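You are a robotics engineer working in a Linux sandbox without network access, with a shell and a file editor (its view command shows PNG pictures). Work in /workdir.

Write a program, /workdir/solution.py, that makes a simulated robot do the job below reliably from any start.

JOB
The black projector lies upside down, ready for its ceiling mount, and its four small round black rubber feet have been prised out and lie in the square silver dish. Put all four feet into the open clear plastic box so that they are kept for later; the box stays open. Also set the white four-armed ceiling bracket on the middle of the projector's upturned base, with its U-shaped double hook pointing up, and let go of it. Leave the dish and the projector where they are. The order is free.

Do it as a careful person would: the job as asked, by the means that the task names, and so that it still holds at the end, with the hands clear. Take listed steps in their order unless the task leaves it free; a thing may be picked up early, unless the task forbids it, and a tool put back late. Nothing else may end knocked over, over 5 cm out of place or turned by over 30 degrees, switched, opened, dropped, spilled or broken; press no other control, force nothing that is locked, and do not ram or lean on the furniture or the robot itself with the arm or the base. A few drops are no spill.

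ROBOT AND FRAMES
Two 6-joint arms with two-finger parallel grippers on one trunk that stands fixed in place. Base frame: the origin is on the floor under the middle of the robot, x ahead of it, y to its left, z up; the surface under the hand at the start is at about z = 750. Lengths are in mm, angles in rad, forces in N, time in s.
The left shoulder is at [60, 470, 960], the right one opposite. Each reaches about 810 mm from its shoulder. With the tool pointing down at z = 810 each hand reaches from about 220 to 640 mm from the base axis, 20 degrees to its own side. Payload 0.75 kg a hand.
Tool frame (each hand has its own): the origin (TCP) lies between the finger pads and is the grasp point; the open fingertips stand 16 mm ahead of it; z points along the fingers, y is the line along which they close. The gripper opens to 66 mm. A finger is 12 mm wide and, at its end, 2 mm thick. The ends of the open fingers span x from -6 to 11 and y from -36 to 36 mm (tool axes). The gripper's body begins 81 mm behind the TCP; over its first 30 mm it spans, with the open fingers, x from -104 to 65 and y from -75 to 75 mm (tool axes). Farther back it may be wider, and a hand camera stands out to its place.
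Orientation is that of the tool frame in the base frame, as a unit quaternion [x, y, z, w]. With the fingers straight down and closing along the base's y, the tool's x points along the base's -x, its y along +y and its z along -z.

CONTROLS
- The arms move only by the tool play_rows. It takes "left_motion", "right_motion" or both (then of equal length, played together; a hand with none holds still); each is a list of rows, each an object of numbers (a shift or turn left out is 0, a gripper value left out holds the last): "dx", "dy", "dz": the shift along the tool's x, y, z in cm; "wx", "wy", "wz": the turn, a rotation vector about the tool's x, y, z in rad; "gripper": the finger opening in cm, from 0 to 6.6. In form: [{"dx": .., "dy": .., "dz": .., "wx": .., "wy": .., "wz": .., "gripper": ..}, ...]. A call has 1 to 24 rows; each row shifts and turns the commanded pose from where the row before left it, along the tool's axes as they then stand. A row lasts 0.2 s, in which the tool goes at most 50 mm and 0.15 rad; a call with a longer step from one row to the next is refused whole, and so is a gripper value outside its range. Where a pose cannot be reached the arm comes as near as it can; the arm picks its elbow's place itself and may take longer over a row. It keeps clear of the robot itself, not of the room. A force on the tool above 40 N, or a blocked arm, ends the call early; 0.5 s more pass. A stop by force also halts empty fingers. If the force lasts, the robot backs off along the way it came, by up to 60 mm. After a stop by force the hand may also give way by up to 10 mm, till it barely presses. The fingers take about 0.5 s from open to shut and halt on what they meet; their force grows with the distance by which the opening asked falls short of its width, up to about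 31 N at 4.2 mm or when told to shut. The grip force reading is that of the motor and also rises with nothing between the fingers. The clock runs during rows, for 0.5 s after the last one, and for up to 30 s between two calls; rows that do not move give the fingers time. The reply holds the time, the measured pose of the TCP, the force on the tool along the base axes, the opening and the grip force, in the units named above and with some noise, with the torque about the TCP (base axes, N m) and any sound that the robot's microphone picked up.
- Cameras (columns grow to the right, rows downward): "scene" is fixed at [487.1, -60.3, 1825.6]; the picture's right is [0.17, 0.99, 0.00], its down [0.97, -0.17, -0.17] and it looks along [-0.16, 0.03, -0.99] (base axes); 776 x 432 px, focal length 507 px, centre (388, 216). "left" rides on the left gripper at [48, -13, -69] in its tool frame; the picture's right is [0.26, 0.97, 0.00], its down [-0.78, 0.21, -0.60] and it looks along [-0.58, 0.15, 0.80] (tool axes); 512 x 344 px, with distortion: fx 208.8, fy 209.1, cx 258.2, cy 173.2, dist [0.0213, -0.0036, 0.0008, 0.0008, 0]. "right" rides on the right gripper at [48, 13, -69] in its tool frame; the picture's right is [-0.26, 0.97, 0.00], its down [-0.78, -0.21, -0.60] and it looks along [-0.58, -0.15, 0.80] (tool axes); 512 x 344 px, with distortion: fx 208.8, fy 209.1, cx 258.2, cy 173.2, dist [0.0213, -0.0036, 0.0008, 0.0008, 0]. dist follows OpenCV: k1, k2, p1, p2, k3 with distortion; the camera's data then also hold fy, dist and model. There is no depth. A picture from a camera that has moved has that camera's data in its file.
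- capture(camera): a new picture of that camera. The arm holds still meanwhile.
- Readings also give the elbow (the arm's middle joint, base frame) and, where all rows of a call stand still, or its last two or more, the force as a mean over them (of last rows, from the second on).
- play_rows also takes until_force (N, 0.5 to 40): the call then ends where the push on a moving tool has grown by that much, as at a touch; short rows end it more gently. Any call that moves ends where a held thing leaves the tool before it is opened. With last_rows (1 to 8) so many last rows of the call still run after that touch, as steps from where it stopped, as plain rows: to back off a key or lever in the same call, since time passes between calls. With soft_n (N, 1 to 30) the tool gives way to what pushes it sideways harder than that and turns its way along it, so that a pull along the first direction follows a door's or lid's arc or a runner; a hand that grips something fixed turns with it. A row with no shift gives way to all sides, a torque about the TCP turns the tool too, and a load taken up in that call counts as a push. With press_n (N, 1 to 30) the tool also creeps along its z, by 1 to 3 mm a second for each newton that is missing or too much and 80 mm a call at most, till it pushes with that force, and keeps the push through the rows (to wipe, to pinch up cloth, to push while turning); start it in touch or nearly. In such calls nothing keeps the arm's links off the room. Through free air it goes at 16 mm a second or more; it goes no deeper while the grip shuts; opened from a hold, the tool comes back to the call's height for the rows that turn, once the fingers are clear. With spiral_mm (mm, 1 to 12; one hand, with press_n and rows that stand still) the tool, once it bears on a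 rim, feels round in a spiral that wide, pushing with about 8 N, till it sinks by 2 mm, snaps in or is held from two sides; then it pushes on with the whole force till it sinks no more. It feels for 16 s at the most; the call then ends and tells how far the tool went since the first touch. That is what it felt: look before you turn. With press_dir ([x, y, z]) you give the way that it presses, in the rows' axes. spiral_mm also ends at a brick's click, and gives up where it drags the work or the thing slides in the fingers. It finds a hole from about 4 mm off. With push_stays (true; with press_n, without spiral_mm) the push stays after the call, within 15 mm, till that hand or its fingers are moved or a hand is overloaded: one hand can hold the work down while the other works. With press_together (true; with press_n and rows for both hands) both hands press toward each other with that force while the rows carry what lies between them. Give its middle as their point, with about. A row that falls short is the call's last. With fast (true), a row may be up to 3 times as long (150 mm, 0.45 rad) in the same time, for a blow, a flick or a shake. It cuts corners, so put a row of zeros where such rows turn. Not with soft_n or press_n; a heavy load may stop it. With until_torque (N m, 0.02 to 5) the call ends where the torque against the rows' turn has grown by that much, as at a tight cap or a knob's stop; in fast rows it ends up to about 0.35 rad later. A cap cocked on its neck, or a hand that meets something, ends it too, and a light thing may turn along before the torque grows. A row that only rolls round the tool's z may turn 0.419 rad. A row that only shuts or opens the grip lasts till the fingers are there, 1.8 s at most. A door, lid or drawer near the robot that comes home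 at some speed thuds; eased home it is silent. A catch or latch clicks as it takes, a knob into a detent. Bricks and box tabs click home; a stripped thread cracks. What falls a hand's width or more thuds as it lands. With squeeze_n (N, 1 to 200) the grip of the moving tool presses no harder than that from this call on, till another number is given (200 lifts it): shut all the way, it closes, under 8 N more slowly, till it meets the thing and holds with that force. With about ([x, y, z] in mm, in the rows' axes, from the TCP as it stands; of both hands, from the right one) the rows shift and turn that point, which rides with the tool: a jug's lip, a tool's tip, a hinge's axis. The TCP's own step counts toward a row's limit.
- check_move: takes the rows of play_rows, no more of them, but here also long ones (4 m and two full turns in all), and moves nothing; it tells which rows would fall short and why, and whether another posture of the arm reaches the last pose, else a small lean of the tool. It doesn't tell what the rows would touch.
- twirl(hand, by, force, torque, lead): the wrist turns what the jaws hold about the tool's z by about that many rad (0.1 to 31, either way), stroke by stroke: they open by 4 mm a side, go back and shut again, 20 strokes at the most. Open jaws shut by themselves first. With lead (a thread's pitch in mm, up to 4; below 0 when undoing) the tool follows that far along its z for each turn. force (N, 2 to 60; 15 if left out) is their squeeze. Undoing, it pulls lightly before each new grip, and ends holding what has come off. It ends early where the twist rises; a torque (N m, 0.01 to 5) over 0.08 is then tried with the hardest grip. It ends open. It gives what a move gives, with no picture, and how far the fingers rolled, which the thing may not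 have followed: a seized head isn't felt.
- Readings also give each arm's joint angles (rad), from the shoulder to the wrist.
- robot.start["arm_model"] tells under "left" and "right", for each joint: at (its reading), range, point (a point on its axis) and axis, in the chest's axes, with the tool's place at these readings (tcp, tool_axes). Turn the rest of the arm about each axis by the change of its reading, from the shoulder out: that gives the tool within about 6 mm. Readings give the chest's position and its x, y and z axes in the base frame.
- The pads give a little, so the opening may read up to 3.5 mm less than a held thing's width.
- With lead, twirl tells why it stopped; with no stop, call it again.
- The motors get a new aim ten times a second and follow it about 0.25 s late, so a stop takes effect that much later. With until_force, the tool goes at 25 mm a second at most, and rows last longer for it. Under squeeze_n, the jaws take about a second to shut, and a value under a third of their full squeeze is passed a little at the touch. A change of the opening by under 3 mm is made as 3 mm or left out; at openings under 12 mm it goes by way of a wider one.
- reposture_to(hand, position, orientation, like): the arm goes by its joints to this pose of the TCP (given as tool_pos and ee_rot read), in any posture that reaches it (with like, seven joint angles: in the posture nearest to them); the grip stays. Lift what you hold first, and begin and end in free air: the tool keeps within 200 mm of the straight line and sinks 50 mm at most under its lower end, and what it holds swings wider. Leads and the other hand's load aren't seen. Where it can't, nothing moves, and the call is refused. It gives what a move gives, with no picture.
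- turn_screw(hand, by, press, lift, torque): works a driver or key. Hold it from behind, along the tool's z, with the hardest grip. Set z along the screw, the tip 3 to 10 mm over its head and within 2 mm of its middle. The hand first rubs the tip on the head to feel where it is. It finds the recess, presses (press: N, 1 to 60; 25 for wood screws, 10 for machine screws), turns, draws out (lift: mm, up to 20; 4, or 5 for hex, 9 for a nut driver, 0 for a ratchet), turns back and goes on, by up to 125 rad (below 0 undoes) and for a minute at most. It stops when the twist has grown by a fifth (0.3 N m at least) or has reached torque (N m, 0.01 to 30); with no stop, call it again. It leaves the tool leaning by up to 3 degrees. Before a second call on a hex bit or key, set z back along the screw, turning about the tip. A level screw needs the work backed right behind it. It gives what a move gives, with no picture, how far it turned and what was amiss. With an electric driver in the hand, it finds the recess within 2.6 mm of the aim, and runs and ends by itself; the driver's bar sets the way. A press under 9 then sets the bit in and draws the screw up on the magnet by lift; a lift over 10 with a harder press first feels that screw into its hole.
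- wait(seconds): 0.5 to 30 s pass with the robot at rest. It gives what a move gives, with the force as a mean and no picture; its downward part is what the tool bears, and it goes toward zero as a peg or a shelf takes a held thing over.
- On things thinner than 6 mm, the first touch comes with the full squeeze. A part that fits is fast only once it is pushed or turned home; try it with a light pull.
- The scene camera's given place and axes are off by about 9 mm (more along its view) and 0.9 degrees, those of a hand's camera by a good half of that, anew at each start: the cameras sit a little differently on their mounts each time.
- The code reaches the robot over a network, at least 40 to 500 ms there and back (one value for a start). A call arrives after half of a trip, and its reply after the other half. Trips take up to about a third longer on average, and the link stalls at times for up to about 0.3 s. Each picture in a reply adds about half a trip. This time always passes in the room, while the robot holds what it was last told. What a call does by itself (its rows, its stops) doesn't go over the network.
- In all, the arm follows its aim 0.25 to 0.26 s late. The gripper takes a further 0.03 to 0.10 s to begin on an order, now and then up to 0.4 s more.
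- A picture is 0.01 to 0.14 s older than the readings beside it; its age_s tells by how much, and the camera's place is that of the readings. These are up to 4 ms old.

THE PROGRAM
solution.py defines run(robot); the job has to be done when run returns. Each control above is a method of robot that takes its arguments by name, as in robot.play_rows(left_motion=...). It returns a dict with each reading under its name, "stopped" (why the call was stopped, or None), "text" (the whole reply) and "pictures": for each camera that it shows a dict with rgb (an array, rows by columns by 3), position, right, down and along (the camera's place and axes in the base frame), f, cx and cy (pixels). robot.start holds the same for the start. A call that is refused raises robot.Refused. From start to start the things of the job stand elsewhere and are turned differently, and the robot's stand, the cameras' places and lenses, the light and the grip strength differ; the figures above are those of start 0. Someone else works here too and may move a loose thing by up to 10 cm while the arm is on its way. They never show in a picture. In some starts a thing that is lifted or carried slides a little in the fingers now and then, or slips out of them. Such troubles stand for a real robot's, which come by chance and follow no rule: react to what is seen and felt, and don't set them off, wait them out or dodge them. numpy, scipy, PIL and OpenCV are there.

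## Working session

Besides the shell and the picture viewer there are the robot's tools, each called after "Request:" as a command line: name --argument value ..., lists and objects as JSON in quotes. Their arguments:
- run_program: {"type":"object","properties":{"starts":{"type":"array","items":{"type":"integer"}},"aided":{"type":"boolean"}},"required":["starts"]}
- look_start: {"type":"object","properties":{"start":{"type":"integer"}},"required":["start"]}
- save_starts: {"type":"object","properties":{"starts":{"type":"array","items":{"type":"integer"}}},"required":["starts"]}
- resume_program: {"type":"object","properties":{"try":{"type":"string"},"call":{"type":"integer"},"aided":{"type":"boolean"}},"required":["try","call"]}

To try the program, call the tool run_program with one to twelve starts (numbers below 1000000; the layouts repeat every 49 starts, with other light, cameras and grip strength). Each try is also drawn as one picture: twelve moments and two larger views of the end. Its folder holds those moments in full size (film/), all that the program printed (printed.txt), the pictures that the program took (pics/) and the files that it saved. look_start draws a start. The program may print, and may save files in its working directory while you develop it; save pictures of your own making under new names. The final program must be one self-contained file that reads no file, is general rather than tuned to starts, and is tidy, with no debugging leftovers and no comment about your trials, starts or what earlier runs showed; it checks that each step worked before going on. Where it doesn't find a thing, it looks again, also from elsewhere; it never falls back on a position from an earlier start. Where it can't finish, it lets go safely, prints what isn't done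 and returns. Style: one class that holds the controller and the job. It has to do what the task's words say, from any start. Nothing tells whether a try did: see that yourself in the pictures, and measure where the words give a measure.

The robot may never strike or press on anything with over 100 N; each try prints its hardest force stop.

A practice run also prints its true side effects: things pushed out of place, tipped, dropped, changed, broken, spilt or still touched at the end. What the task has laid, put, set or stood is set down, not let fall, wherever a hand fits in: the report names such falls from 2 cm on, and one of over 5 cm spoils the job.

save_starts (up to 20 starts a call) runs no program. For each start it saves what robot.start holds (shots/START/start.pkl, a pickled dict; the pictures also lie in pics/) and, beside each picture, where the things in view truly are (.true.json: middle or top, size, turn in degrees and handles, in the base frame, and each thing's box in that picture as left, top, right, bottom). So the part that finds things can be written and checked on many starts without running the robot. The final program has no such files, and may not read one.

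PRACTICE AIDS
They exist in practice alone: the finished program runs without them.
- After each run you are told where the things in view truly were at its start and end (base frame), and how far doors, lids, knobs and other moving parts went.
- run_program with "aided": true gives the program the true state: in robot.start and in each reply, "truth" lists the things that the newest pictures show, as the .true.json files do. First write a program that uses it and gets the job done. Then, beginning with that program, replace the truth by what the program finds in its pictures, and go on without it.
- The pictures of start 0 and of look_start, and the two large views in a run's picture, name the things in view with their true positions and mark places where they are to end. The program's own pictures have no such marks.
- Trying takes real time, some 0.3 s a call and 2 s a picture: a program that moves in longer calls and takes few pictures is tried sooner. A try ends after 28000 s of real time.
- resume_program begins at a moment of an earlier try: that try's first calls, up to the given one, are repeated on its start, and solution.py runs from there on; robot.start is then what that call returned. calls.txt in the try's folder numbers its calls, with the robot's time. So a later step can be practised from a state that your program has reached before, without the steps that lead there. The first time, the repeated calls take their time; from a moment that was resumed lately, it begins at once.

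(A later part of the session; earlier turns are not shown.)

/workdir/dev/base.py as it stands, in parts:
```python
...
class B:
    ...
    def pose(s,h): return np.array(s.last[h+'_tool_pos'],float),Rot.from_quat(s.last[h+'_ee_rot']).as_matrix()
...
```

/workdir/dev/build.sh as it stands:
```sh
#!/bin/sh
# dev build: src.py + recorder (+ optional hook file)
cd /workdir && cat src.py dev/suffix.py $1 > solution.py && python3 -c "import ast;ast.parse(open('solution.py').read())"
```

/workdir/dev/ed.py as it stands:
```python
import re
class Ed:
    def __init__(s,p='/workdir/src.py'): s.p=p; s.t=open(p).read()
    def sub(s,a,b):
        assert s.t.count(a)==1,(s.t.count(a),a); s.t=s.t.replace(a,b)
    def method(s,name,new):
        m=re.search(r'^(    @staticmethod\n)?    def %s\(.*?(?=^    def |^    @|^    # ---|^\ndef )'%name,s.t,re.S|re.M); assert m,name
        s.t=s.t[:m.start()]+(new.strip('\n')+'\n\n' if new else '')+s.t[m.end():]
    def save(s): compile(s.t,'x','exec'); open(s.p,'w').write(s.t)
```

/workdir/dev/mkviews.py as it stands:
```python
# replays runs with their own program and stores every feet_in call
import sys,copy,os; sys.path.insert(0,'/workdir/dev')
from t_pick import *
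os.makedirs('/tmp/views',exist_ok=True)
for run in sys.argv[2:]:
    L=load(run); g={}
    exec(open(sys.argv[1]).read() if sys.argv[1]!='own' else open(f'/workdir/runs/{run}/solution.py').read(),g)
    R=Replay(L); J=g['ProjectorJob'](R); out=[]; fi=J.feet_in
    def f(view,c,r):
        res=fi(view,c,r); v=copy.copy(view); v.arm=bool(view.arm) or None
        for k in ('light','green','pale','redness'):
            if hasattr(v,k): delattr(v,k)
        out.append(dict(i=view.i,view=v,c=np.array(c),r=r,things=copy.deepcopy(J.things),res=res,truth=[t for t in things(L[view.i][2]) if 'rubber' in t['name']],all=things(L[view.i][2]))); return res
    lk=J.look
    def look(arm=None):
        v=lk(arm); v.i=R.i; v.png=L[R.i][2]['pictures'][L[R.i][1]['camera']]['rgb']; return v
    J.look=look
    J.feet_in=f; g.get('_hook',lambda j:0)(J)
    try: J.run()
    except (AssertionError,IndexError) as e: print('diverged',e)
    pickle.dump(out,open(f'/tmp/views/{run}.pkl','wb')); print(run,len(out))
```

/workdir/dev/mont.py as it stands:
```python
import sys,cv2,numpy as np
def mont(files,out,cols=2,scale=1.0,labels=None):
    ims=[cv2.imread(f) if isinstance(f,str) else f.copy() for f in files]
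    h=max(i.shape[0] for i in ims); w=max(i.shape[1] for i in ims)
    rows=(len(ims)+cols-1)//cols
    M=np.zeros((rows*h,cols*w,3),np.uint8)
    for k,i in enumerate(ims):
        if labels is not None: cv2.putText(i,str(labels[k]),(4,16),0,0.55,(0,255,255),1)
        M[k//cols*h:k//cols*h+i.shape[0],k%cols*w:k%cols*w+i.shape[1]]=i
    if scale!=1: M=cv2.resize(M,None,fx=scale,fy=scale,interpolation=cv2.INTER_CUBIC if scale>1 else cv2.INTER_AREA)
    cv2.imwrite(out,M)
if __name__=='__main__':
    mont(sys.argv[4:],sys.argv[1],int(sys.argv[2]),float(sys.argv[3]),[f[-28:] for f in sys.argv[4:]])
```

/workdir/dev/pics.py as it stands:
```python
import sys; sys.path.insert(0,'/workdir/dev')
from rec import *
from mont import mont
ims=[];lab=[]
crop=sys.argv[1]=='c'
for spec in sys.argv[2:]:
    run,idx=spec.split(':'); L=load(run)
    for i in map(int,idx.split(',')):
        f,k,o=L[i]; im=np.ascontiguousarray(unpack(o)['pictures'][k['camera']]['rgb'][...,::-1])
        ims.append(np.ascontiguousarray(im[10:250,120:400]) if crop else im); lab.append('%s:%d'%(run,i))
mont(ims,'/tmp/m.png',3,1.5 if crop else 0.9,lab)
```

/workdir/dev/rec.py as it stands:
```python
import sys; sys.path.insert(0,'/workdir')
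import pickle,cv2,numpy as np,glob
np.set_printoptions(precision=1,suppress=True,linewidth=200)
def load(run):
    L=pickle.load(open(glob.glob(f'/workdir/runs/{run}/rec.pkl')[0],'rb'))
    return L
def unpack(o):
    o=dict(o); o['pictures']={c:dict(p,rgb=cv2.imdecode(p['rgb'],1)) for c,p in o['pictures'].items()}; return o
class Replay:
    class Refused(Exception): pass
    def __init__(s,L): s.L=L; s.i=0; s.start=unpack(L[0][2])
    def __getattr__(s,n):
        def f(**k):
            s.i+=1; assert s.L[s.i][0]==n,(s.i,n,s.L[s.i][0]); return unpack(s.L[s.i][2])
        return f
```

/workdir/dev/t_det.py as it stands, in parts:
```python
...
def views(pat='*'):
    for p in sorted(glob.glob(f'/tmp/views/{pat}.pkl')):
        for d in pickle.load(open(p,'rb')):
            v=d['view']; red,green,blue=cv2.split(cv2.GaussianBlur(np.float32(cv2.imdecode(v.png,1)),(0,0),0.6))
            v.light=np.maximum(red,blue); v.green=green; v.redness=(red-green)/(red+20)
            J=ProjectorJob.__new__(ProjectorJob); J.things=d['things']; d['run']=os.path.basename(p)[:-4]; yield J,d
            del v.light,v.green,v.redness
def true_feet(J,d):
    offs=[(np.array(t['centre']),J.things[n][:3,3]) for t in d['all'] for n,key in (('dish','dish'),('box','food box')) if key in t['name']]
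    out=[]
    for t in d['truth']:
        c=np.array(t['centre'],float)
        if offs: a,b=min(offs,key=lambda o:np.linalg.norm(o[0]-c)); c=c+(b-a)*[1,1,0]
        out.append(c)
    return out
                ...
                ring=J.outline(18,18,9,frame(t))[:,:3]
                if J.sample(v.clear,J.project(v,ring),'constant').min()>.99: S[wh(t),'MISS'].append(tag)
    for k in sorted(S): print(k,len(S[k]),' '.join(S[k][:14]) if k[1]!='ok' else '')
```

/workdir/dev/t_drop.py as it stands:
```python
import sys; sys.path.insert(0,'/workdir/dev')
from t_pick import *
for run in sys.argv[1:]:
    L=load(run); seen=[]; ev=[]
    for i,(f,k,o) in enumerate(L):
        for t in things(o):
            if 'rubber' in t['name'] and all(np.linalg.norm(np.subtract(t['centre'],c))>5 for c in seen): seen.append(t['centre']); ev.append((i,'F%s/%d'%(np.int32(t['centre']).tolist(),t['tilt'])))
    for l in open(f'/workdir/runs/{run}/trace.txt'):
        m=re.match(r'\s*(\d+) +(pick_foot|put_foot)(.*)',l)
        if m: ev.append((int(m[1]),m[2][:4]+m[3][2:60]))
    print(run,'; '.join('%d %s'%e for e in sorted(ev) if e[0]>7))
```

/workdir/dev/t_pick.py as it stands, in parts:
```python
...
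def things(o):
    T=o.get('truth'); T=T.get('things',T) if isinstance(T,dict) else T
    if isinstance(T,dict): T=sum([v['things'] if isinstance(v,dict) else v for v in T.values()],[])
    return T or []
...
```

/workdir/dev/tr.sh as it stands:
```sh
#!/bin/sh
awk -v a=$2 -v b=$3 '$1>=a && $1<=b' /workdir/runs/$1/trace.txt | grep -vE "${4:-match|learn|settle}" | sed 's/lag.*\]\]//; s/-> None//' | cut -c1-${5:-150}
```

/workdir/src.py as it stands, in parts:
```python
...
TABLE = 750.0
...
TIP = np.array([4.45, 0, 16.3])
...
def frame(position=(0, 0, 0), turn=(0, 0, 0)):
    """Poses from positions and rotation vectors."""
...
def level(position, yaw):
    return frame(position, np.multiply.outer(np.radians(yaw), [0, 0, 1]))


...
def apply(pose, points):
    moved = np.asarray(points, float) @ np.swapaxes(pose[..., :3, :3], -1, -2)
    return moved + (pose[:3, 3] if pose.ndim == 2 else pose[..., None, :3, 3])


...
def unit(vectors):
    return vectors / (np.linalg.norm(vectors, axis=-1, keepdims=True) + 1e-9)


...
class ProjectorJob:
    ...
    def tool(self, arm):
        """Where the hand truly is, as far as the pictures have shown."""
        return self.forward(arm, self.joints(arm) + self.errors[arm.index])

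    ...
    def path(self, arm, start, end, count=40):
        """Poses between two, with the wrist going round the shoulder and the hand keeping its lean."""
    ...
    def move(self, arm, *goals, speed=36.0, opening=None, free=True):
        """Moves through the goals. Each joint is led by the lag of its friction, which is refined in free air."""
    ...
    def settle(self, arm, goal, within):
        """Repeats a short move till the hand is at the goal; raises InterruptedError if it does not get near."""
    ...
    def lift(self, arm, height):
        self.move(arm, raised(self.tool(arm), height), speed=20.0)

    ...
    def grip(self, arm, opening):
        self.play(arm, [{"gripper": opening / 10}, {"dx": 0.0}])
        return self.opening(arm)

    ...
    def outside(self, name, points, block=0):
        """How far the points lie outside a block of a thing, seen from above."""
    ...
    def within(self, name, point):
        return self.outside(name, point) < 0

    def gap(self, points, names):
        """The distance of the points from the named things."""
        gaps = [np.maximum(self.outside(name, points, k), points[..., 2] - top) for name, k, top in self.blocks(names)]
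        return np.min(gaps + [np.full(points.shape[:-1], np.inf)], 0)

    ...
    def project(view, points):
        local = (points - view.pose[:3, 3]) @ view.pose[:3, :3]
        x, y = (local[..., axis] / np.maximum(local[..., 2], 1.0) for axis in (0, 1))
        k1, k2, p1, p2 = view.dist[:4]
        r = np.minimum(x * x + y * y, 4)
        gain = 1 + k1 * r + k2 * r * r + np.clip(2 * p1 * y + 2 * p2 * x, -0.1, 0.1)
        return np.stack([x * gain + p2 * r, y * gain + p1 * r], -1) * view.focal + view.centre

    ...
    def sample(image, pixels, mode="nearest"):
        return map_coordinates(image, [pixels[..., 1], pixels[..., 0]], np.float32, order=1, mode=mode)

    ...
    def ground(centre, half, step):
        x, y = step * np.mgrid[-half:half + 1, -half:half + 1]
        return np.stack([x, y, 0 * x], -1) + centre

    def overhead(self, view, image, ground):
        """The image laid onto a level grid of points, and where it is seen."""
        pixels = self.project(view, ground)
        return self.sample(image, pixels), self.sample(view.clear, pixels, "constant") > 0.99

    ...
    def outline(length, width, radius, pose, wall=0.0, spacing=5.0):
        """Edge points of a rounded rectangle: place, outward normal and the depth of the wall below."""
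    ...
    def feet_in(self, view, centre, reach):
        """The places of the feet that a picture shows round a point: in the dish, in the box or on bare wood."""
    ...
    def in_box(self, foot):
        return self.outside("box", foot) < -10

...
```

View /tmp/m.png

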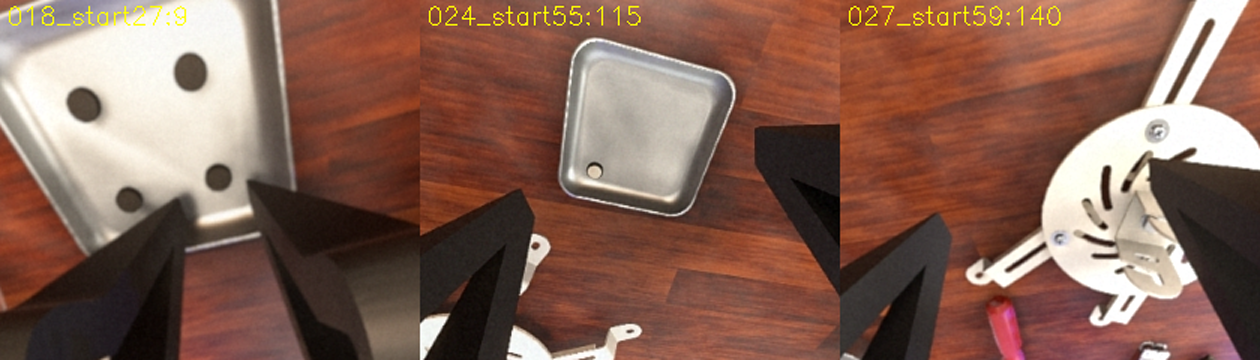

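```bash
cd /workdir && export OMP_NUM_THREADS=1 && python3 - <<'E'
import sys; sys.path.insert(0,'dev')
from ed import Ed
e=Ed()
e.sub('''                along = (blob - blob.mean(0)) @ np.linalg.eigh(np.cov(blob.T))[1][:, -1]
                spots = [blob[along < 0], blob[along > 0]] if (in_dish or in_box) and along.std() > 4.5 else [blob]
''','''                spots = self.parts(blob) if in_dish or in_box else [blob]
''')
e.sub('''    def black_and_round(''','''    @staticmethod
    def parts(blob):
        """The halves of a long blob with a waist, or else the blob itself."""
        along = (blob - blob.mean(0)) @ np.linalg.eigh(np.cov(blob.T))[1][:, -1]
        waist, _, hips = np.histogram(np.abs(along), (0, 1.5, 4, 5.5))[0]
        return [blob[along < 0], blob[along > 0]] if along.std() > 4.5 and waist < 0.85 * hips else [blob]

    def black_and_round(''')
e.sub(".max(1)) < 0.95",".max(1)) < 0.97")
e.save()
E
python3 dev/t_det.py | cut -c1-100
cat > dev/h_corner.py <<'E'
def _hook(J):
    # sets feet down in a corner, at a wall and next to each other, and lets the program fetch them
    put=J.put_foot; n=[0]; ftf=J.feet_to_fetch
    def put2(arm):
        n[0]+=1
        if n[0]<=2:
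            t=J.tool(arm); D=J.things['dish']
            cs=apply(D,[(a*33,b*33,4) for a in(-1,1) for b in (-1,1)]); c=cs[np.linalg.norm(cs-apply(arm.taken_at,TIP),axis=1).argmin()]
            g=frame(c+[0,0,11]-apply(t,TIP))@t
            J.move(arm,g); J.settle(arm,g,1.); J.grip(arm,14); J.lift(arm,30); J.grip(arm,0)
        return put(arm)
    J.put_foot=put2
    def mb(): return True
    J.move_bracket=mb
E
sh dev/build.sh dev/h_corner.py
```

```text
('hand box', 'MISS') 17 024s55:113 024s55:127 024s55:149 024s55:179 024s55:217 024s55:241 024s55:277
('hand box', 'ok') 265 
('hand dish', 'MISS') 8 024s55:115 024s55:151 024s55:181 024s55:243 024s55:279 024s55:313 024s55:373
('hand dish', 'ok') 489 
('hand table', 'MISS') 5 027s59:104 027s59:134 027s59:140 027s59:163 027s59:169
('hand table', 'ok') 11 
('scene box', 'MISS') 7 027s59:132 027s59:161 027s82:84 027s82:114 027s82:114 027s82:140 027s82:140
('scene box', 'ok') 35 
('scene dish', 'MISS') 12 024s55:103 024s55:141 024s55:175 024s55:207 024s55:231 024s55:269 024s55:3
('scene dish', 'ok') 6 
('scene table', 'MISS') 3 027s59:102 027s59:132 027s59:161
('scene table', 'ok') 5 
```

Request:
run_program --starts '[55,61,72]' --aided true

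```text
start 55: the program ran to its end; ended at 430 s after 250 calls; force stops 0; side effects: none; picture: runs/028_start55/film.png
truly, at the start (base frame, mm): food box middle [301.0, -346.0, 780.0], turned -108.0 degrees; rubber foot middle [348.0, -32.0, 756.0], turned -90.0 degrees; rubber foot middle [348.0, -68.0, 756.0], turned -90.0 degrees; ceiling bracket middle [560.0, -150.0, 775.0], turned -90.0 degrees; projector middle [419.0, 410.0, 810.0], turned -49.0 degrees; screw dish middle [330.0, -50.0, 756.0], turned -90.0 degrees; lens cap middle [357.0, 246.0, 822.0], turned -49.0 degrees; focus ring middle [364.0, 252.0, 822.0], turned to 20.0 degrees (shut 0.0, open 120.0); tilt foot middle [358.0, 335.0, 857.0], turned -49.0 degrees; first bracket arm middle [481.0, -135.0, 767.0], slid to 0.0 (shut -46.0, open 24.0); bracket yoke middle [560.0, -150.0, 792.0], turned to 0.0 degrees (shut 0.0, open 360.0); fourth arm pivot middle [563.0, -211.0, 774.0], turned to -0.0 degrees (shut -60.0, open 40.0); second bracket arm middle [544.0, -67.0, 767.0], slid to -0.0 (shut -48.0, open 22.0); fourth bracket arm middle [576.0, -233.0, 767.0], slid to 0.0 (shut -48.0, open 22.0); third arm pivot middle [618.0, -153.0, 774.0], turned to -0.0 degrees (shut -60.0, open 40.0); third bracket arm middle [629.0, -159.0, 767.0], slid to -0.0 (shut -34.0, open 36.0)
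truly, at the end (base frame, mm): food box middle [301.0, -346.0, 780.0], turned -108.0 degrees; rubber foot middle [363.0, -10.0, 757.0], turned -107.0 degrees; rubber foot middle [289.0, -366.0, 757.0], turned -161.0 degrees; ceiling bracket middle [560.0, -150.0, 775.0], turned -90.0 degrees; projector middle [419.0, 410.0, 810.0], turned -49.0 degrees; screw dish middle [331.0, -45.0, 756.0], turned -88.0 degrees; dust filter middle [348.0, 536.0, 817.0], turned -49.0 degrees; lid middle [380.0, -600.0, 763.0], turned -90.0 degrees; tilt foot middle [358.0, 335.0, 857.0], turned -49.0 degrees
truly, parts that move: focus ring turns from 0 (shut) to 120 (open) degrees: 20 at the start, 20 to 20 on the way, 20 at the end; first bracket arm slides from -46 (shut) to 24 (open) mm: 0 at the start, 0 to 0 on the way, 0 at the end; bracket yoke turns from 0 (shut) to 360 (open) degrees: 0 at the start, 0 to 0 on the way, 0 at the end; fourth arm pivot turns from -60 (shut) to 40 (open) degrees: -0 at the start, -0 to -0 on the way, -0 at the end; second bracket arm slides from -48 (shut) to 22 (open) mm: -0 at the start, -0 to -0 on the way, -0 at the end; fourth bracket arm slides from -48 (shut) to 22 (open) mm: 0 at the start, 0 to 0 on the way, 0 at the end; third arm pivot turns from -60 (shut) to 40 (open) degrees: -0 at the start, -0 to -0 on the way, -0 at the end; third bracket arm slides from -34 (shut) to 36 (open) mm: -0 at the start, -0 to -0 on the way, -0 at the end
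Not done: only 3 of 4 rubber feet were seen in the box.
Not done: the bracket was not seen on the middle of the projector.
calls 251 seated False cpu 15 feet 3

start 61: the program ran to its end; ended at 459 s after 242 calls; force stops 0; side effects: none; picture: runs/028_start61/film.png
truly, at the start (base frame, mm): rubber foot middle [312.0, -32.0, 756.0], turned -90.0 degrees; food box middle [389.0, -231.0, 780.0], turned 65.0 degrees; rubber foot middle [312.0, -68.0, 756.0], turned -90.0 degrees; rubber foot middle [348.0, -32.0, 756.0], turned -90.0 degrees; rubber foot middle [348.0, -68.0, 756.0], turned -90.0 degrees; ceiling bracket middle [560.0, -150.0, 775.0], turned -90.0 degrees; projector middle [480.0, 218.0, 810.0], turned -115.0 degrees; screw dish middle [330.0, -50.0, 756.0], turned -90.0 degrees; first bracket arm middle [481.0, -135.0, 767.0], slid to 0.0 (shut -46.0, open 24.0); first arm pivot middle [502.0, -147.0, 774.0], turned to 0.0 degrees (shut -60.0, open 40.0); bracket yoke middle [560.0, -150.0, 792.0], turned to 0.0 degrees (shut 0.0, open 360.0); focus ring middle [314.0, 205.0, 822.0], turned to 20.0 degrees (shut 0.0, open 120.0); fourth arm pivot middle [563.0, -211.0, 774.0], turned to -0.0 degrees (shut -60.0, open 40.0); lens cap middle [305.0, 209.0, 822.0], turned -115.0 degrees; second arm pivot middle [557.0, -90.0, 774.0], turned to 0.0 degrees (shut -60.0, open 40.0); tilt foot middle [387.0, 244.0, 857.0], turned -115.0 degrees
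truly, at the end (base frame, mm): rubber foot middle [299.0, -15.0, 757.0], turned -110.0 degrees; food box middle [389.0, -231.0, 780.0], turned 65.0 degrees; rubber foot middle [375.0, -251.0, 757.0], turned -173.0 degrees; rubber foot middle [365.0, -14.0, 757.0], turned -110.0 degrees; rubber foot middle [400.0, -209.0, 757.0], turned -169.0 degrees; ceiling bracket middle [560.0, -150.0, 775.0], turned -90.0 degrees; projector middle [480.0, 218.0, 810.0], turned -115.0 degrees; screw dish middle [331.0, -49.0, 756.0], turned -90.0 degrees; lid middle [380.0, -600.0, 763.0], turned -90.0 degrees; tilt foot middle [387.0, 244.0, 857.0], turned -115.0 degrees
truly, parts that move: first bracket arm slides from -46 (shut) to 24 (open) mm: 0 at the start, 0 to 0 on the way, 0 at the end; first arm pivot turns from -60 (shut) to 40 (open) degrees: 0 at the start, 0 to 0 on the way, 0 at the end; bracket yoke turns from 0 (shut) to 360 (open) degrees: 0 at the start, 0 to 0 on the way, 0 at the end; focus ring turns from 0 (shut) to 120 (open) degrees: 20 at the start, 20 to 20 on the way, 20 at the end; fourth arm pivot turns from -60 (shut) to 40 (open) degrees: -0 at the start, -0 to -0 on the way, -0 at the end; second arm pivot turns from -60 (shut) to 40 (open) degrees: 0 at the start, 0 to 0 on the way, 0 at the end; second bracket arm slides from -48 (shut) to 22 (open) mm: -0 at the start, -0 to -0 on the way, -0 at the end; fourth bracket arm slides from -48 (shut) to 22 (open) mm: 0 at the start, 0 to 0 on the way, 0 at the end
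Not done: only 2 of 4 rubber feet were seen in the box.
Not done: the bracket was not seen on the middle of the projector.
calls 243 seated False cpu 17 feet 2

start 72: the program ran to its end; ended at 482 s after 266 calls; force stops 0; side effects: none; picture: runs/028_start72/film.png
truly, at the start (base frame, mm): rubber foot middle [312.0, -32.0, 756.0], turned -90.0 degrees; food box middle [317.0, -318.0, 780.0], turned -16.0 degrees; rubber foot middle [312.0, -68.0, 756.0], turned -90.0 degrees; rubber foot middle [348.0, -32.0, 756.0], turned -90.0 degrees; rubber foot middle [348.0, -68.0, 756.0], turned -90.0 degrees; ceiling bracket middle [560.0, -150.0, 775.0], turned -90.0 degrees; projector middle [417.0, 328.0, 810.0], turned -61.0 degrees; screw dish middle [330.0, -50.0, 756.0], turned -90.0 degrees; lens cap middle [320.0, 182.0, 822.0], turned -61.0 degrees; focus ring middle [329.0, 186.0, 822.0], turned to 20.0 degrees (shut 0.0, open 120.0); tilt foot middle [340.0, 268.0, 857.0], turned -61.0 degrees; first bracket arm middle [481.0, -135.0, 767.0], slid to 0.0 (shut -46.0, open 24.0); first arm pivot middle [502.0, -147.0, 774.0], turned to 0.0 degrees (shut -60.0, open 40.0); bracket yoke middle [560.0, -150.0, 792.0], turned to 0.0 degrees (shut 0.0, open 360.0); fourth arm pivot middle [563.0, -211.0, 774.0], turned to -0.0 degrees (shut -60.0, open 40.0); fourth bracket arm middle [576.0, -233.0, 767.0], slid to 0.0 (shut -48.0, open 22.0)
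truly, at the end (base frame, mm): rubber foot middle [298.0, -19.0, 757.0], turned -110.0 degrees; food box middle [317.0, -318.0, 780.0], turned -16.0 degrees; rubber foot middle [293.0, -312.0, 757.0], turned -72.0 degrees; rubber foot middle [364.0, -18.0, 757.0], turned -108.0 degrees; rubber foot middle [336.0, -333.0, 757.0], turned -68.0 degrees; ceiling bracket middle [560.0, -150.0, 775.0], turned -90.0 degrees; projector middle [417.0, 328.0, 810.0], turned -61.0 degrees; screw dish middle [329.0, -51.0, 756.0], turned -90.0 degrees; dust filter middle [374.0, 467.0, 817.0], turned -61.0 degrees; lid middle [380.0, -600.0, 763.0], turned -90.0 degrees; tilt foot middle [340.0, 268.0, 857.0], turned -61.0 degrees
truly, parts that move: focus ring turns from 0 (shut) to 120 (open) degrees: 20 at the start, 20 to 20 on the way, 20 at the end; first bracket arm slides from -46 (shut) to 24 (open) mm: 0 at the start, 0 to 0 on the way, 0 at the end; first arm pivot turns from -60 (shut) to 40 (open) degrees: 0 at the start, 0 to 0 on the way, 0 at the end; bracket yoke turns from 0 (shut) to 360 (open) degrees: 0 at the start, 0 to 0 on the way, 0 at the end; fourth arm pivot turns from -60 (shut) to 40 (open) degrees: -0 at the start, -0 to -0 on the way, -0 at the end; fourth bracket arm slides from -48 (shut) to 22 (open) mm: 0 at the start, 0 to 0 on the way, 0 at the end; second bracket arm slides from -48 (shut) to 22 (open) mm: -0 at the start, -0 to -0 on the way, -0 at the end; third arm pivot turns from -60 (shut) to 40 (open) degrees: -0 at the start, -0 to -0 on the way, -0 at the end
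Not done: only 2 of 4 rubber feet were seen in the box.
Not done: the bracket was not seen on the middle of the projector.
calls 267 seated False cpu 27 feet 2
```

```bash
cd /workdir && export OMP_NUM_THREADS=1 && python3 dev/t_drop.py 028_start55 028_start61 028_start72 | sed 's/[0-9]* F\[[^]]*, \(7[7-9][0-9]\|8[0-9][0-9]\)\]\/[0-9]*; //g' ; grep -n "pick_foot.*False" runs/028_start61/trace.txt | head -2
```

```text
028_start55 8 pick, [357.2, -37.7, 754.0]) -> True; 20 F[361, -16, 767]/1; 24 F[364, -15, 757]/0; 27 put_) -> False; 33 F[343, -26, 756]/0; 33 pick, [317.6, -34.2, 754.0]) -> True; 47 F[296, -81, 766]/1; 49 F[296, -82, 757]/0; 52 put_) -> False; 58 pick, [347.7, -28.5, 754.0]) -> True; 70 put_) -> True; 75 F[309, -323, 761]/0; 80 pick, [354.9, -68.7, 754.0]) -> True; 89 F[349, -61, 757]/9; 92 put_) -> True; 97 F[289, -366, 760]/1; 102 pick, [300.7, -84.4, 754.0]) -> False; 105 F[299, -77, 756]/0; 112 pick, [301.6, -82.3, 754.0]) -> False; 115 F[367, -9, 757]/0; 122 pick, [302.0, -81.7, 754.0]) -> False; 143 pick, [305.2, -75.6, 754.0]) -> False; 157 pick, [306.7, -74.3, 754.0]) -> False; 177 pick, [306.8, -74.0, 754.0]) -> True; 184 F[298, -72, 757]/5; 188 put_) -> True; 193 F[293, -335, 762]/5; 194 F[294, -335, 757]/0
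028_start61 8 pick, [351.3, -38.8, 754.0]) -> True; 20 F[364, -17, 765]/1; 21 F[364, -17, 757]/0; 24 put_) -> False; 30 pick, [316.0, -37.6, 754.0]) -> True; 42 F[296, -19, 768]/1; 43 F[297, -18, 757]/0; 46 put_) -> False; 52 pick, [351.2, -74.0, 754.0]) -> True; 63 put_) -> True; 68 F[400, -209, 762]/0; 73 pick, [314.7, -73.2, 754.0]) -> True; 85 put_) -> True; 90 F[375, -250, 759]/1; 105 pick, [298.4, -19.7, 754.0]) -> False; 119 pick, [298.2, -19.4, 754.0]) -> False; 133 pick, [298.3, -18.9, 754.0]) -> False; 175 pick, [298.6, -18.3, 754.0]) -> False; 189 pick, [298.6, -17.9, 754.0]) -> False; 203 pick, [298.5, -17.9, 754.0]) -> False
028_start72 8 pick, [351.6, -40.6, 754.0]) -> True; 21 F[364, -18, 769]/0; 24 F[364, -17, 757]/8; 27 put_) -> False; 33 pick, [316.9, -38.4, 754.0]) -> True; 44 F[299, -17, 766]/0; 46 F[298, -19, 757]/0; 49 put_) -> False; 55 pick, [353.3, -74.9, 754.0]) -> True; 67 put_) -> True; 72 F[336, -333, 761]/1; 77 pick, [319.5, -73.2, 754.0]) -> True; 89 put_) -> True; 94 F[293, -312, 762]/0; 111 pick, [303.7, -20.1, 754.0]) -> False; 127 pick, [303.4, -20.0, 754.0]) -> False; 143 pick, [303.8, -19.8, 754.0]) -> False; 191 pick, [304.0, -20.1, 754.0]) -> False; 207 pick, [304.4, -20.5, 754.0]) -> False; 233 pick, [305.8, -19.5, 754.0]) -> False
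213:105  pick_foot(R, [298.4, -19.7, 754.0]) -> False
254:119  pick_foot(R, [298.2, -19.4, 754.0]) -> False
```

```bash
cd /workdir && export OMP_NUM_THREADS=1 && sh dev/tr.sh 028_start61 93 120; sh dev/tr.sh 028_start55 102 111;  sh dev/tr.sh 028_start72 111 116; python3 dev/pics.py c 028_start61:94,106 028_start55:101,103 028_start72:98,112
```

```text
 93 stow_foot() -> False
 93  inspect(R, dish, (-10, 0, 100), 66.0) -> viewR
 93   move(R, <327.8 -63.3 861.5 y56.6 t0.0>)  err [0.7, -0.9, 0.4] rot 0.2  g 66.1
 95  feet_in(viewR, [333.3, -54.4, 750.0], 60) -> ()
 95  count_feet(R) 
 95   inspect(R, box, (0, 0, 70), -25.8, 66.0) -> viewR
 95    move(R, <390.9 -234.5 880.0 y-25.8 t0.0>)  err [-0.1, 1.1, 0.6] rot 0.2  g 66.1
 97   feet_in(viewR, [391.3, -234.4, 750.0], 90) -> ([376.6, -254.4, 753.0], [402.4, -212.7, 753.0])
 97   inspect(R, box, (0, 0, 70), 24.0, 66.0) -> viewR
 97    move(R, <391.3 -234.4 880.0 y24.0 t0.0>)  err [0.3, -1.5, 0.2] rot 0.3  g 66.1
 99   feet_in(viewR, [390.9, -235.0, 750.0], 90) -> ([376.7, -254.6, 753.0], [402.5, -213.0, 753.0])
 99   inspect(R, box, (0, 0, 70), -75.6, 66.0) -> viewR
 99    move(R, <390.9 -235.0 880.0 y-75.6 t0.0>)  err [0.2, -0.4, 0.5] rot 0.3  g 66.1
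101   feet_in(viewR, [391.7, -234.6, 750.0], 90) -> ([377.2, -253.8, 753.0], [403.2, -212.3, 753.0])
101  survey() -> (projector, box, dish, bracket)
101   move(R, <264.1 -611.5 1066.4 y-20.0 t0.0>)  err [0.2, -1.3, 0.7] rot 0.6  g 66.1
103  feet_in(viewS, [362.8, -144.7, 750.0], 350) -> ([377.6, -256.2, 753.0], [403.5, -214.7, 753.0])
103  move(R, <343.7 -150.6 880.0 y17.0 t0.0>)  err [-0.4, -0.9, -1.6] rot 0.2  g 66.1
105  feet_in(viewR, [362.8, -144.7, 750.0], 130) -> ([379.1, -256.8, 753.0], [403.5, -214.2, 753.0], [298.4, -19.7, 754.0])
105  pick_foot(R, [298.4, -19.7, 754.0]) -> False
105   move(R, <301.4 -24.8 792.3 y-17.9 t0.0>)  err [0.7, 0.0, -0.2] rot 0.2  g 22.0
107   feet_in(viewR, [298.4, -19.7, 754.0], 110) -> ()
107 stow_foot() -> False
107  inspect(R, dish, (-10, 0, 100), 66.0) -> viewR
107   move(R, <328.2 -62.3 861.5 y56.7 t0.0>)  err [-2.1, -1.3, 0.6] rot 0.2  g 65.8
109  feet_in(viewR, [333.9, -53.8, 750.0], 60) -> ()
109  count_feet(R) 
109   inspect(R, box, (0, 0, 70), -25.8, 66.0) -> viewR
109    move(R, <391.8 -235.2 880.0 y-25.8 t0.0>)  err [1.0, 1.2, 0.1] rot 0.4  g 65.8
111   feet_in(viewR, [391.7, -234.6, 750.0], 90) -> ([377.0, -254.6, 753.0], [402.7, -212.7, 753.0])
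111   inspect(R, box, (0, 0, 70), 24.1, 66.0) -> viewR
111    move(R, <391.7 -234.6 880.0 y24.1 t0.0>)  err [-0.2, 1.2, 0.1] rot 0.2  g 65.8
113   feet_in(viewR, [391.3, -235.3, 750.0], 90) -> ([377.3, -255.1, 753.0], [403.0, -213.3, 753.0])
113   inspect(R, box, (0, 0, 70), -75.4, 66.0) -> viewR
113    move(R, <391.3 -235.3 880.0 y-75.4 t0.0>)  err [-1.0, -0.9, 1.4] rot 0.2  g 65.8
115   feet_in(viewR, [392.1, -234.8, 750.0], 90) -> ([377.7, -254.1, 753.0], [403.5, -212.3, 753.0])
115  survey() -> (projector, box, dish, bracket)
115   move(R, <264.1 -611.5 1066.4 y-20.0 t0.0>)  err [1.0, 0.9, 1.8] rot 0.3  g 65.8
117  feet_in(viewS, [363.1, -144.2, 750.0], 350) -> ([377.8, -255.7, 753.0], [403.8, -214.3, 753.0])
117  move(R, <344.0 -150.1 880.0 y17.1 t0.0>)  err [-0.0, 0.5, 1.2] rot 0.3  g 65.8
119  feet_in(viewR, [363.1, -144.2, 750.0], 130) -> ([379.2, -256.6, 753.0], [403.9, -214.0, 753.0], [298.2, -19.4, 754.0])
119  pick_foot(R, [298.2, -19.4, 754.0]) -> False
119   move(R, <302.0 -24.0 792.3 y-7.9 t0.0>)  err [-0.4, -2.2, -2.6] rot 0.4  g 21.5
102  feet_in(viewR, [336.6, -49.3, 750.0], 60) -> ([300.7, -84.4, 754.0])
102  pick_foot(R, [300.7, -84.4, 754.0]) -> False
102   move(R, <304.2 -81.7 792.3 y38.0 t0.0>)  err [-0.4, -0.2, 0.5] rot 0.2  g 21.8
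104   feet_in(viewR, [300.7, -84.4, 754.0], 110) -> ([302.1, -82.2, 754.0], [370.2, -15.6, 754.0])
104   pinch(R, <305.6 -79.5 770.3 y38.0 t0.0>) 
104     move(R, <305.6 -79.5 780.3 y38.0 t0.0>)  err [-0.7, -0.6, -0.5] rot 0.2  g 21.8
105    touch_down(R, <305.6 -79.5 770.3 y38.0 t0.0>, 0.5, 0.0) 
105     move(R, <305.6 -79.5 770.8 y38.0 t0.0>)  err [1.4, 2.8, 8.7] rot 0.7  g 21.8
106    move(R, <305.6 -79.5 780.4 y38.0 t0.0>)  err [0.4, 0.8, 0.1] rot 0.2  g 21.8
107    grip(R, 0) -> 0.0
108  free_hand(R) 
108   let_go(R) 
108    grip(R, 18.0) -> 18.0
109    move(R, <306.2 -78.4 856.4 y38.2 t0.2>)  err [0.8, 0.7, 0.7] rot 0.4  g 18.0
110 stow_foot() -> False
110  inspect(R, dish, (-10, 0, 100), 66.0) -> viewR
110   move(R, <331.1 -57.7 861.5 y56.7 t0.0>)  err [0.5, -0.4, 0.3] rot 0.4  g 65.5
111  feet_in(viewR, [302.8, -21.2, 754.0], 130) -> ([303.7, -20.1, 754.0])
111  pick_foot(R, [303.7, -20.1, 754.0]) -> False
111   move(R, <306.7 -15.0 792.3 y101.6 t0.0>)  err [2.4, -1.1, -0.0] rot 0.1  g 22.4
113   feet_in(viewR, [303.7, -20.1, 754.0], 110) -> ()
113 stow_foot() -> False
113  inspect(R, dish, (-10, 0, 100), 66.0) -> viewR
113   move(R, <332.5 -64.5 861.5 y56.1 t0.0>)  err [-1.1, -1.4, -3.8] rot 0.5  g 66.1
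115  feet_in(viewR, [337.1, -55.3, 750.0], 60) -> ()
115  count_feet(R) 
115   inspect(R, box, (0, 0, 70), 73.9, 66.0) -> viewR
115    move(R, <323.8 -322.1 880.0 y73.9 t0.0>)  err [-0.5, 0.9, -2.5] rot 0.2  g 66.1
```

View /tmp/m.png

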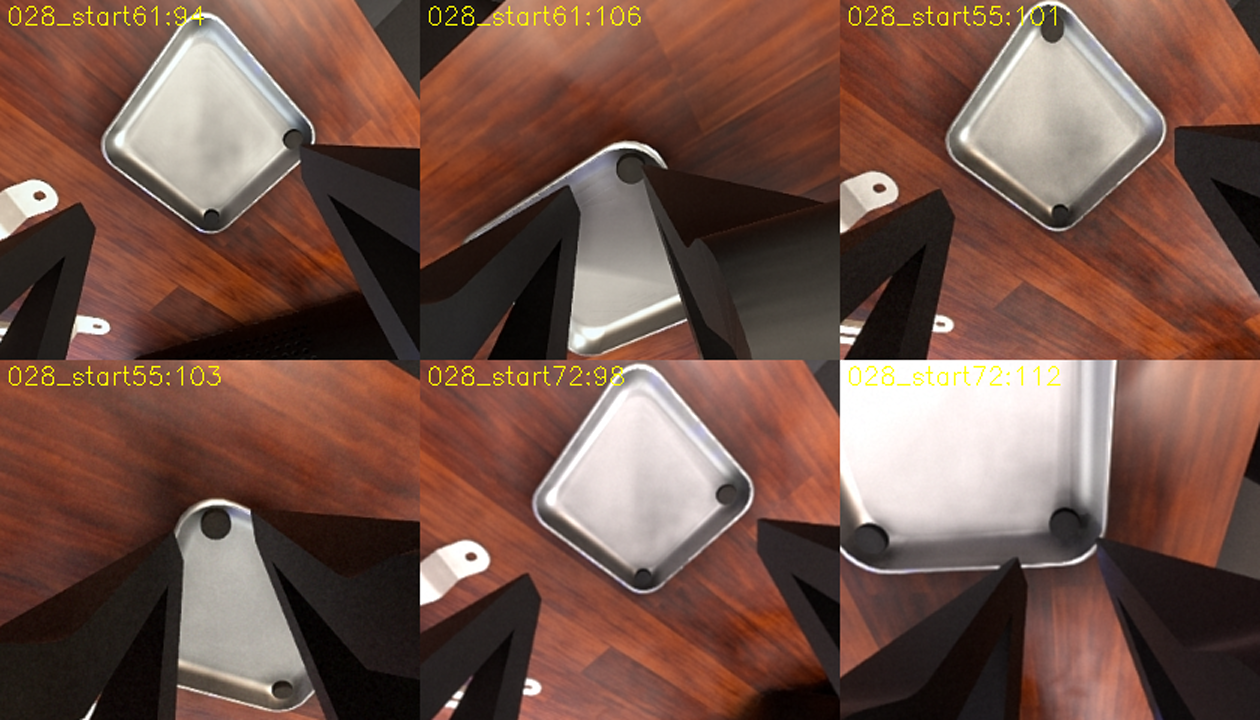

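```bash
cd /workdir && export OMP_NUM_THREADS=1 && (python3 dev/mkviews.py own 028_start55 028_start61 >/dev/null & python3 dev/mkviews.py own 028_start72 >/dev/null; wait); cat > /tmp/cal.py <<'E'
import sys; sys.path.insert(0,'/workdir/dev')
from t_det import *
from scipy.optimize import minimize
ways=apply(level((0,0,0),np.arange(0,360,15)),[(1,0,0)])[:,0]
R=[]
for n,(J,d) in enumerate(views('022*')):
    v=d['view']
    if not v.arm: continue
    for p in d['res'][:2]:
        if not J.within('dish',p): continue
        s=p+[0,0,2.5]; near=((v.pose[:3,3]-s)@ways.T)>0
        def f(x):
            rim=s+[x[0],x[1],0]+x[2]*ways+np.where(near,-x[3],x[3])[:,None]*[0,0,1]
            a,b=(J.sample(v.light,J.project(v,rim+k*ways))+5 for k in (-1,1)); return -float(np.log(b/a).mean())
        r=minimize(f,[0,0,5,2],method='Nelder-Mead',options=dict(initial_simplex=np.array([0,0,5,2])+.5*np.eye(5,4,-1))); R.append((*r.x,-r.fun,np.linalg.norm(v.pose[:3,3]-s)))
R=np.array(R); np.set_printoptions(precision=2)
for m in (R[:,5]<160,R[:,5]>=160): print(m.sum()); print(np.percentile(R[m],[5,50,95],axis=0))
E
python3 /tmp/cal.py
```

```text
55
[[ -0.31  -0.35   4.77   0.48   0.94  95.24]
 [ -0.08  -0.04   5.19   1.51   1.23 112.2 ]
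 [  0.52   0.77   5.61   2.71   1.47 125.37]]
48
[[ -0.17  -0.11   4.54   0.87   0.79 167.91]
 [ -0.08  -0.02   4.84   1.62   0.98 182.93]
 [  0.01   0.12   5.04   2.9    1.16 195.3 ]]
```

```bash
cd /workdir && export OMP_NUM_THREADS=1 && cat > /tmp/ring.py <<'E'
import sys,time; sys.path.insert(0,'/workdir/dev')
from t_det import *
ways=apply(level((0,0,0),np.arange(0,360,15)),[(1,0,0)])[:,0]
def cands(self,view,ground,step):
    light, seen = self.overhead(view, view.light, ground)
    disc = cv2.getStructuringElement(cv2.MORPH_ELLIPSE, (int(20 / step) + 1,) * 2)
    dark = light < 0.75 * cv2.morphologyEx(light, cv2.MORPH_CLOSE, disc)
    spots = ground[seen & dark & (self.overhead(view, view.redness, ground)[0] < (0.2 if view.arm else 0.3))]
    if not len(spots): return
    rims = spots[:, None] + 5 * ways - 1.7 * np.sign((view.pose[:3, 3] - spots) @ ways.T)[..., None] * [0, 0, 1]
    px=self.project(view,rims); out=unit(self.project(view,rims+ways)-px)
    L={k:np.log(self.sample(view.light,px+k*out)+5) for k in (-4.5,-1.5,1.5,4.5)}
    clear=self.sample(view.clear,px,'constant')>.99
    core=np.log(self.sample(view.light,self.project(view,spots))+5)
    con=(L[1.5]-L[-1.5])*clear
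    net=(L[1.5]-L[-1.5]-np.abs(L[-1.5]-core[:,None]))*clear
    score=np.sqrt(np.maximum(net,0)).mean(1)
    while score.max()>.3:
        k=score.argmax(); yield spots[k],(score[k],*np.percentile(con[k],[25,40]),*np.percentile(net[k],[25,40]),np.linalg.norm(spots[k]-view.pose[:3,3]))
        score[np.linalg.norm(spots-spots[k],axis=1)<7.5]=0
R=[];t0=time.time();n=0
for J,d in views(sys.argv[1]):
    v=d['view']; T=true_feet(J,d); step=.5 if v.arm else 1.; n+=1
    g=J.ground((*d['c'][:2],TABLE+5),int(d['r']/step),step); used=set(); im=cv2.imdecode(v.png,1)[...,::-1].copy()
    for s,f in cands(J,v,g,step):
        if J.gap(s,('projector','bracket'))<0 or -5<J.outside('dish',s)<0: continue
        m=[(np.linalg.norm((s-t)[:2]),k) for k,t in enumerate(T) if k not in used and t[2]<765]; ok=bool(m) and min(m)[0]<8
        if ok: used.add(min(m)[1]); ok=1+(d['truth'][min(m)[1]]['tilt']>90)
        R.append(dict(ok=ok,hand=bool(v.arm),w='dish' if J.within('dish',s) else 'box' if J.in_box(s) else 'table',f=f,tag='%s:%d'%(d['run'][1:].replace('_start','s'),d['i']),
          wood=np.percentile(J.sample(v.redness,J.project(v,s+11*ways)),30),im=cv2.getRectSubPix(im,(50,50),tuple(map(float,J.project(v,s[None])[0])))))
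print(n,(time.time()-t0)/n); pickle.dump(R,open(sys.argv[2],'wb'))
E
(python3 /tmp/ring.py '02[78]*' /tmp/r1.pkl & python3 /tmp/ring.py '0[12][2348]_*' /tmp/r2.pkl; wait); cat > /tmp/rs.py <<'E'
import sys; sys.path.insert(0,'/workdir/dev')
from rec import *
from mont import mont
np.set_printoptions(precision=2)
R=pickle.load(open('/tmp/r1.pkl','rb'))+[r for r in pickle.load(open('/tmp/r2.pkl','rb')) if r['tag'][:2]!='28']
R=[r for r in R if r['w']!='table' or r['wood']>.15]
for h in (1,0):
  for w in ('dish','box','table'):
    for ok in (1,0):
        A=np.array([r['f'] for r in R if r['hand']==h and r['w']==w and r['ok']==ok])
        if len(A): print('HS'[1-h],w,ok,len(A),*[np.percentile(A[:,k],[0,2,10,50] if ok else [90,98,100]) for k in (0,1,2,3,4)])
F=sorted([r for r in R if r['hand'] and not r['ok']],key=lambda r:-r['f'][0])[:16]+sorted([r for r in R if r['hand'] and r['ok']==1],key=lambda r:r['f'][0])[:72:3]
mont([cv2.resize(r['im'],None,fx=3,fy=3) for r in F],'/tmp/m.png',8,1,['%d %.2f %.2f'%(r['ok'],r['f'][0],r['f'][4]) for r in F])
E
python3 /tmp/rs.py
```

```text
365 0.11264878887019746
546 0.1092923525925521
H dish 1 628 [0.31 0.45 0.54 0.96] [-0.24 -0.07 -0.    0.96] [-0.01  0.01  0.22  1.01] [-0.26 -0.14 -0.02  0.87] [-0.05  0.    0.14  0.92]
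H dish 0 47 [1.02 1.05 1.06] [1.1  1.16 1.17] [1.17 1.2  1.21] [1.02 1.06 1.09] [1.08 1.16 1.16]
H box 1 438 [0.3  0.34 0.56 0.88] [-0.02 -0.    0.43  0.78] [-0.01  0.01  0.6   0.8 ] [-0.89 -0.58  0.14  0.75] [-0.86 -0.5   0.37  0.77]
H box 0 2 [0.35 0.35 0.35] [-0.01 -0.01 -0.01] [0. 0. 0.] [-0.08 -0.05 -0.04] [-0.06 -0.03 -0.02]
H table 1 15 [0.35 0.39 0.48 0.57] [0.11 0.13 0.21 0.34] [0.19 0.2  0.24 0.37] [-0.59 -0.38  0.16  0.27] [-0.47 -0.29  0.19  0.33]
H table 0 27 [0.33 0.33 0.34] [0.07 0.09 0.1 ] [0.1  0.12 0.12] [-0.03 -0.01  0.  ] [0.   0.02 0.03]
S dish 1 43 [0.68 0.7  0.72 0.82] [0.33 0.36 0.4  0.62] [0.43 0.45 0.53 0.86] [0.32 0.32 0.38 0.57] [0.4  0.43 0.47 0.67]
S dish 0 224 [0.54 0.6  0.81] [0.27 0.3  0.55] [0.34 0.4  0.59] [0.22 0.26 0.52] [0.29 0.3  0.59]
S box 1 79 [0.62 0.63 0.64 0.67] [0.38 0.4  0.41 0.45] [0.38 0.4  0.42 0.46] [0.37 0.38 0.4  0.44] [0.38 0.4  0.41 0.45]
S table 1 5 [0.67 0.67 0.67 0.68] [0.44 0.44 0.45 0.47] [0.45 0.45 0.46 0.49] [0.42 0.42 0.42 0.44] [0.43 0.43 0.43 0.45]
S table 0 116 [0.47 0.59 0.88] [0.19 0.22 0.47] [0.23 0.26 0.79] [0.15 0.18 0.41] [0.18 0.22 0.73]
```

View /tmp/m.png

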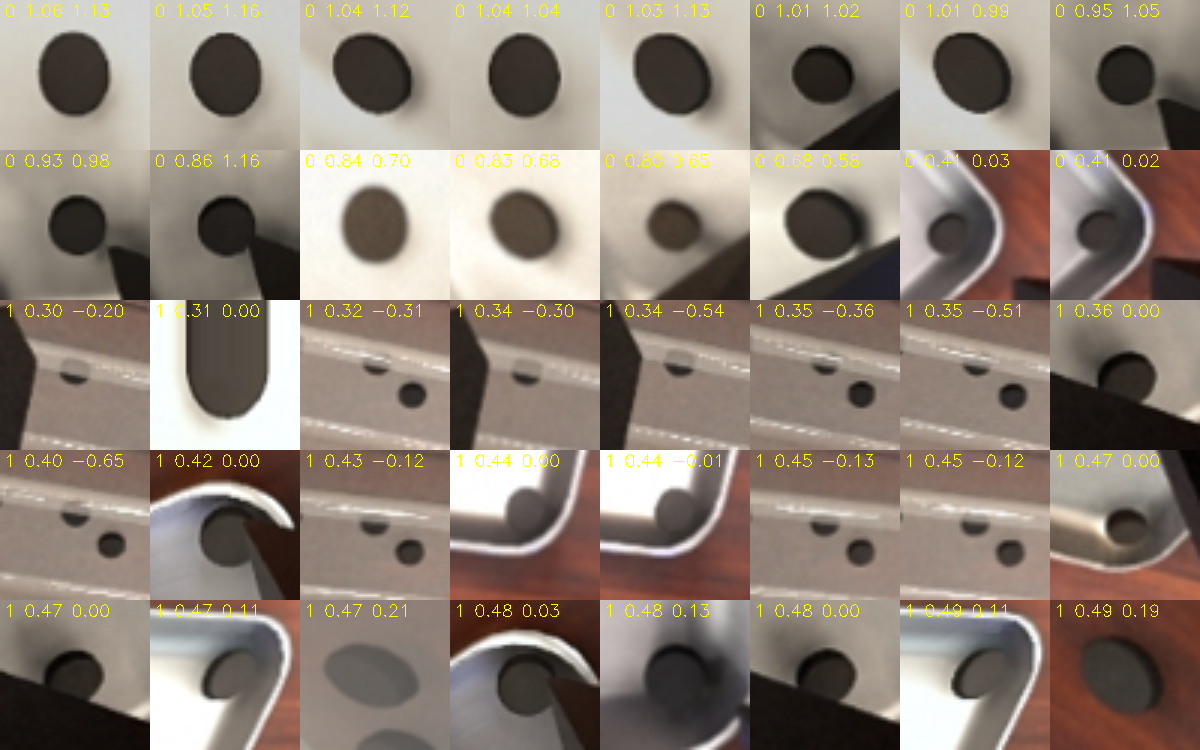

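```bash
cd /workdir && export OMP_NUM_THREADS=1 && python3 - <<'E'
import sys; sys.path.insert(0,'dev')
from ed import Ed
e=Ed()
e.method('parts',''); e.method('black_and_round','')
e.method('black_spots','''
    def black_spots(self, view, ground, step):
        """Yields the middles of black spots with the sharp outline of a foot; reflections have a blurred one."""
        grey, sharp = (0.2, 0.45) if view.arm else (0.3, 0.55)
        light, seen = self.overhead(view, view.light, ground)
        disc = cv2.getStructuringElement(cv2.MORPH_ELLIPSE, (int(20 / step) + 1,) * 2)
        dark = light < 0.75 * cv2.morphologyEx(light, cv2.MORPH_CLOSE, disc)
        spots = ground[seen & dark & (self.overhead(view, view.redness, ground)[0] < grey)]
        facing = np.sign((view.pose[:3, 3] - spots) @ SPOKES.T)
        rims = spots[:, None] + 5 * SPOKES - np.multiply.outer(facing, [0, 0, 1.7])
        pixels, shade = self.project(view, rims), np.log(view.light + 5)
        across = 1.5 * unit(self.project(view, rims + SPOKES) - pixels)
        core, inner, outer = (self.sample(shade, at)
                              for at in (self.project(view, spots[:, None]), pixels - across, pixels + across))
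        contrast = (outer - inner - np.abs(inner - core)) * (self.sample(view.clear, pixels, "constant") > 0.99)
        score = np.sqrt(np.maximum(contrast, 0)).mean(1)
        while score.max(initial=0) > sharp:
            spot = spots[score.argmax()]
            score[np.linalg.norm(spots - spot, axis=1) < 7.5] = 0
            yield spot
''')
e.sub('''            spokes = apply(level(spot, np.arange(0, 360, 15)), np.outer(np.linspace(4, 9, 11), [1, 0, 0]))
            shades = self.sample(view.green, self.project(view, spokes)) + 1
            if np.median(shades[:, :5].min(1) / shades[:, 5:].max(1)) < 0.97:''','''            circles = spot + np.multiply.outer(np.linspace(4, 9, 11), SPOKES)
            shades = self.sample(view.green, self.project(view, circles)) + 1
            if np.median(shades[:5].min(0) / shades[5:].max(0)) < 0.97:''')
e.sub("self.project(view, self.outline(22, 22, 11, frame(spot))[:, :3])","self.project(view, spot + 11 * SPOKES)")
e.sub("DOWN = frame(turn=(0, np.pi, 0))\n","DOWN = frame(turn=(0, np.pi, 0))\nSPOKES = level((0, 0, 0), np.arange(0, 360, 15))[:, :3, 0]\n")
e.sub("((self.black_spots, 2.5), (self.pale_spots, 5.0))","((self.pale_spots, 5.0), (self.black_spots, 2.5))")
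e.save()
E
python3 dev/t_det.py | cut -c1-160; python3 - <<'E'
import sys; sys.path.insert(0,'/workdir/dev')
from t_det import *
D=[]
for J,d in views('022*'):
    if d['view'].arm:
        res=J.feet_in(d['view'],d['c'],d['r'])
        for p in d['res']:
            if res: D.append(min(np.linalg.norm(p-q) for q in res))
print(len(D),np.percentile(D,[50,90,97,100]).round(2).tolist())
E
```

```text
('hand box', 'MISS') 24 024s55:113 024s55:127 024s55:149 024s55:163 024s55:163 024s55:179 024s55:217 024s55:241 024s55:277 024s55:311 024s55:325 024s55:349 024s
('hand box', 'ok') 454 
('hand dish', 'FALSE') 4 024s55:7 024s74:9 024s74:51 027s55:7
('hand dish', 'MISS') 21 024s55:115 024s55:151 024s55:181 024s55:243 024s55:279 024s55:313 024s55:373 028s72:110 028s72:126 028s72:130 028s72:142 028s72:158 028
('hand dish', 'ok') 691 
('hand table', 'MISS') 5 027s59:104 027s59:134 027s59:140 027s59:163 027s59:169
('hand table', 'ok') 14 
('scene box', 'MISS') 7 027s59:132 027s59:161 027s82:84 027s82:114 027s82:114 027s82:140 027s82:140
('scene box', 'ok') 79 
('scene dish', 'FALSE') 19 027s59:102 027s59:102 027s59:102 027s59:132 027s59:132 027s59:161 027s59:161 028s55:140 028s55:154 028s55:174 028s72:106 028s72:106 0
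('scene dish', 'MISS') 12 024s55:103 024s55:141 024s55:175 024s55:207 024s55:231 024s55:269 024s55:305 024s55:339 024s55:365 024s55:399 027s55:120 027s55:164
('scene dish', 'ok') 43 
('scene table', 'FALSE') 5 027s59:132 028s72:186 028s72:202 028s72:218 028s72:244
('scene table', 'MISS') 3 027s59:102 027s59:132 027s59:161
('scene table', 'ok') 5 
167 [0.25, 0.51, 1.02, 69.09]
```

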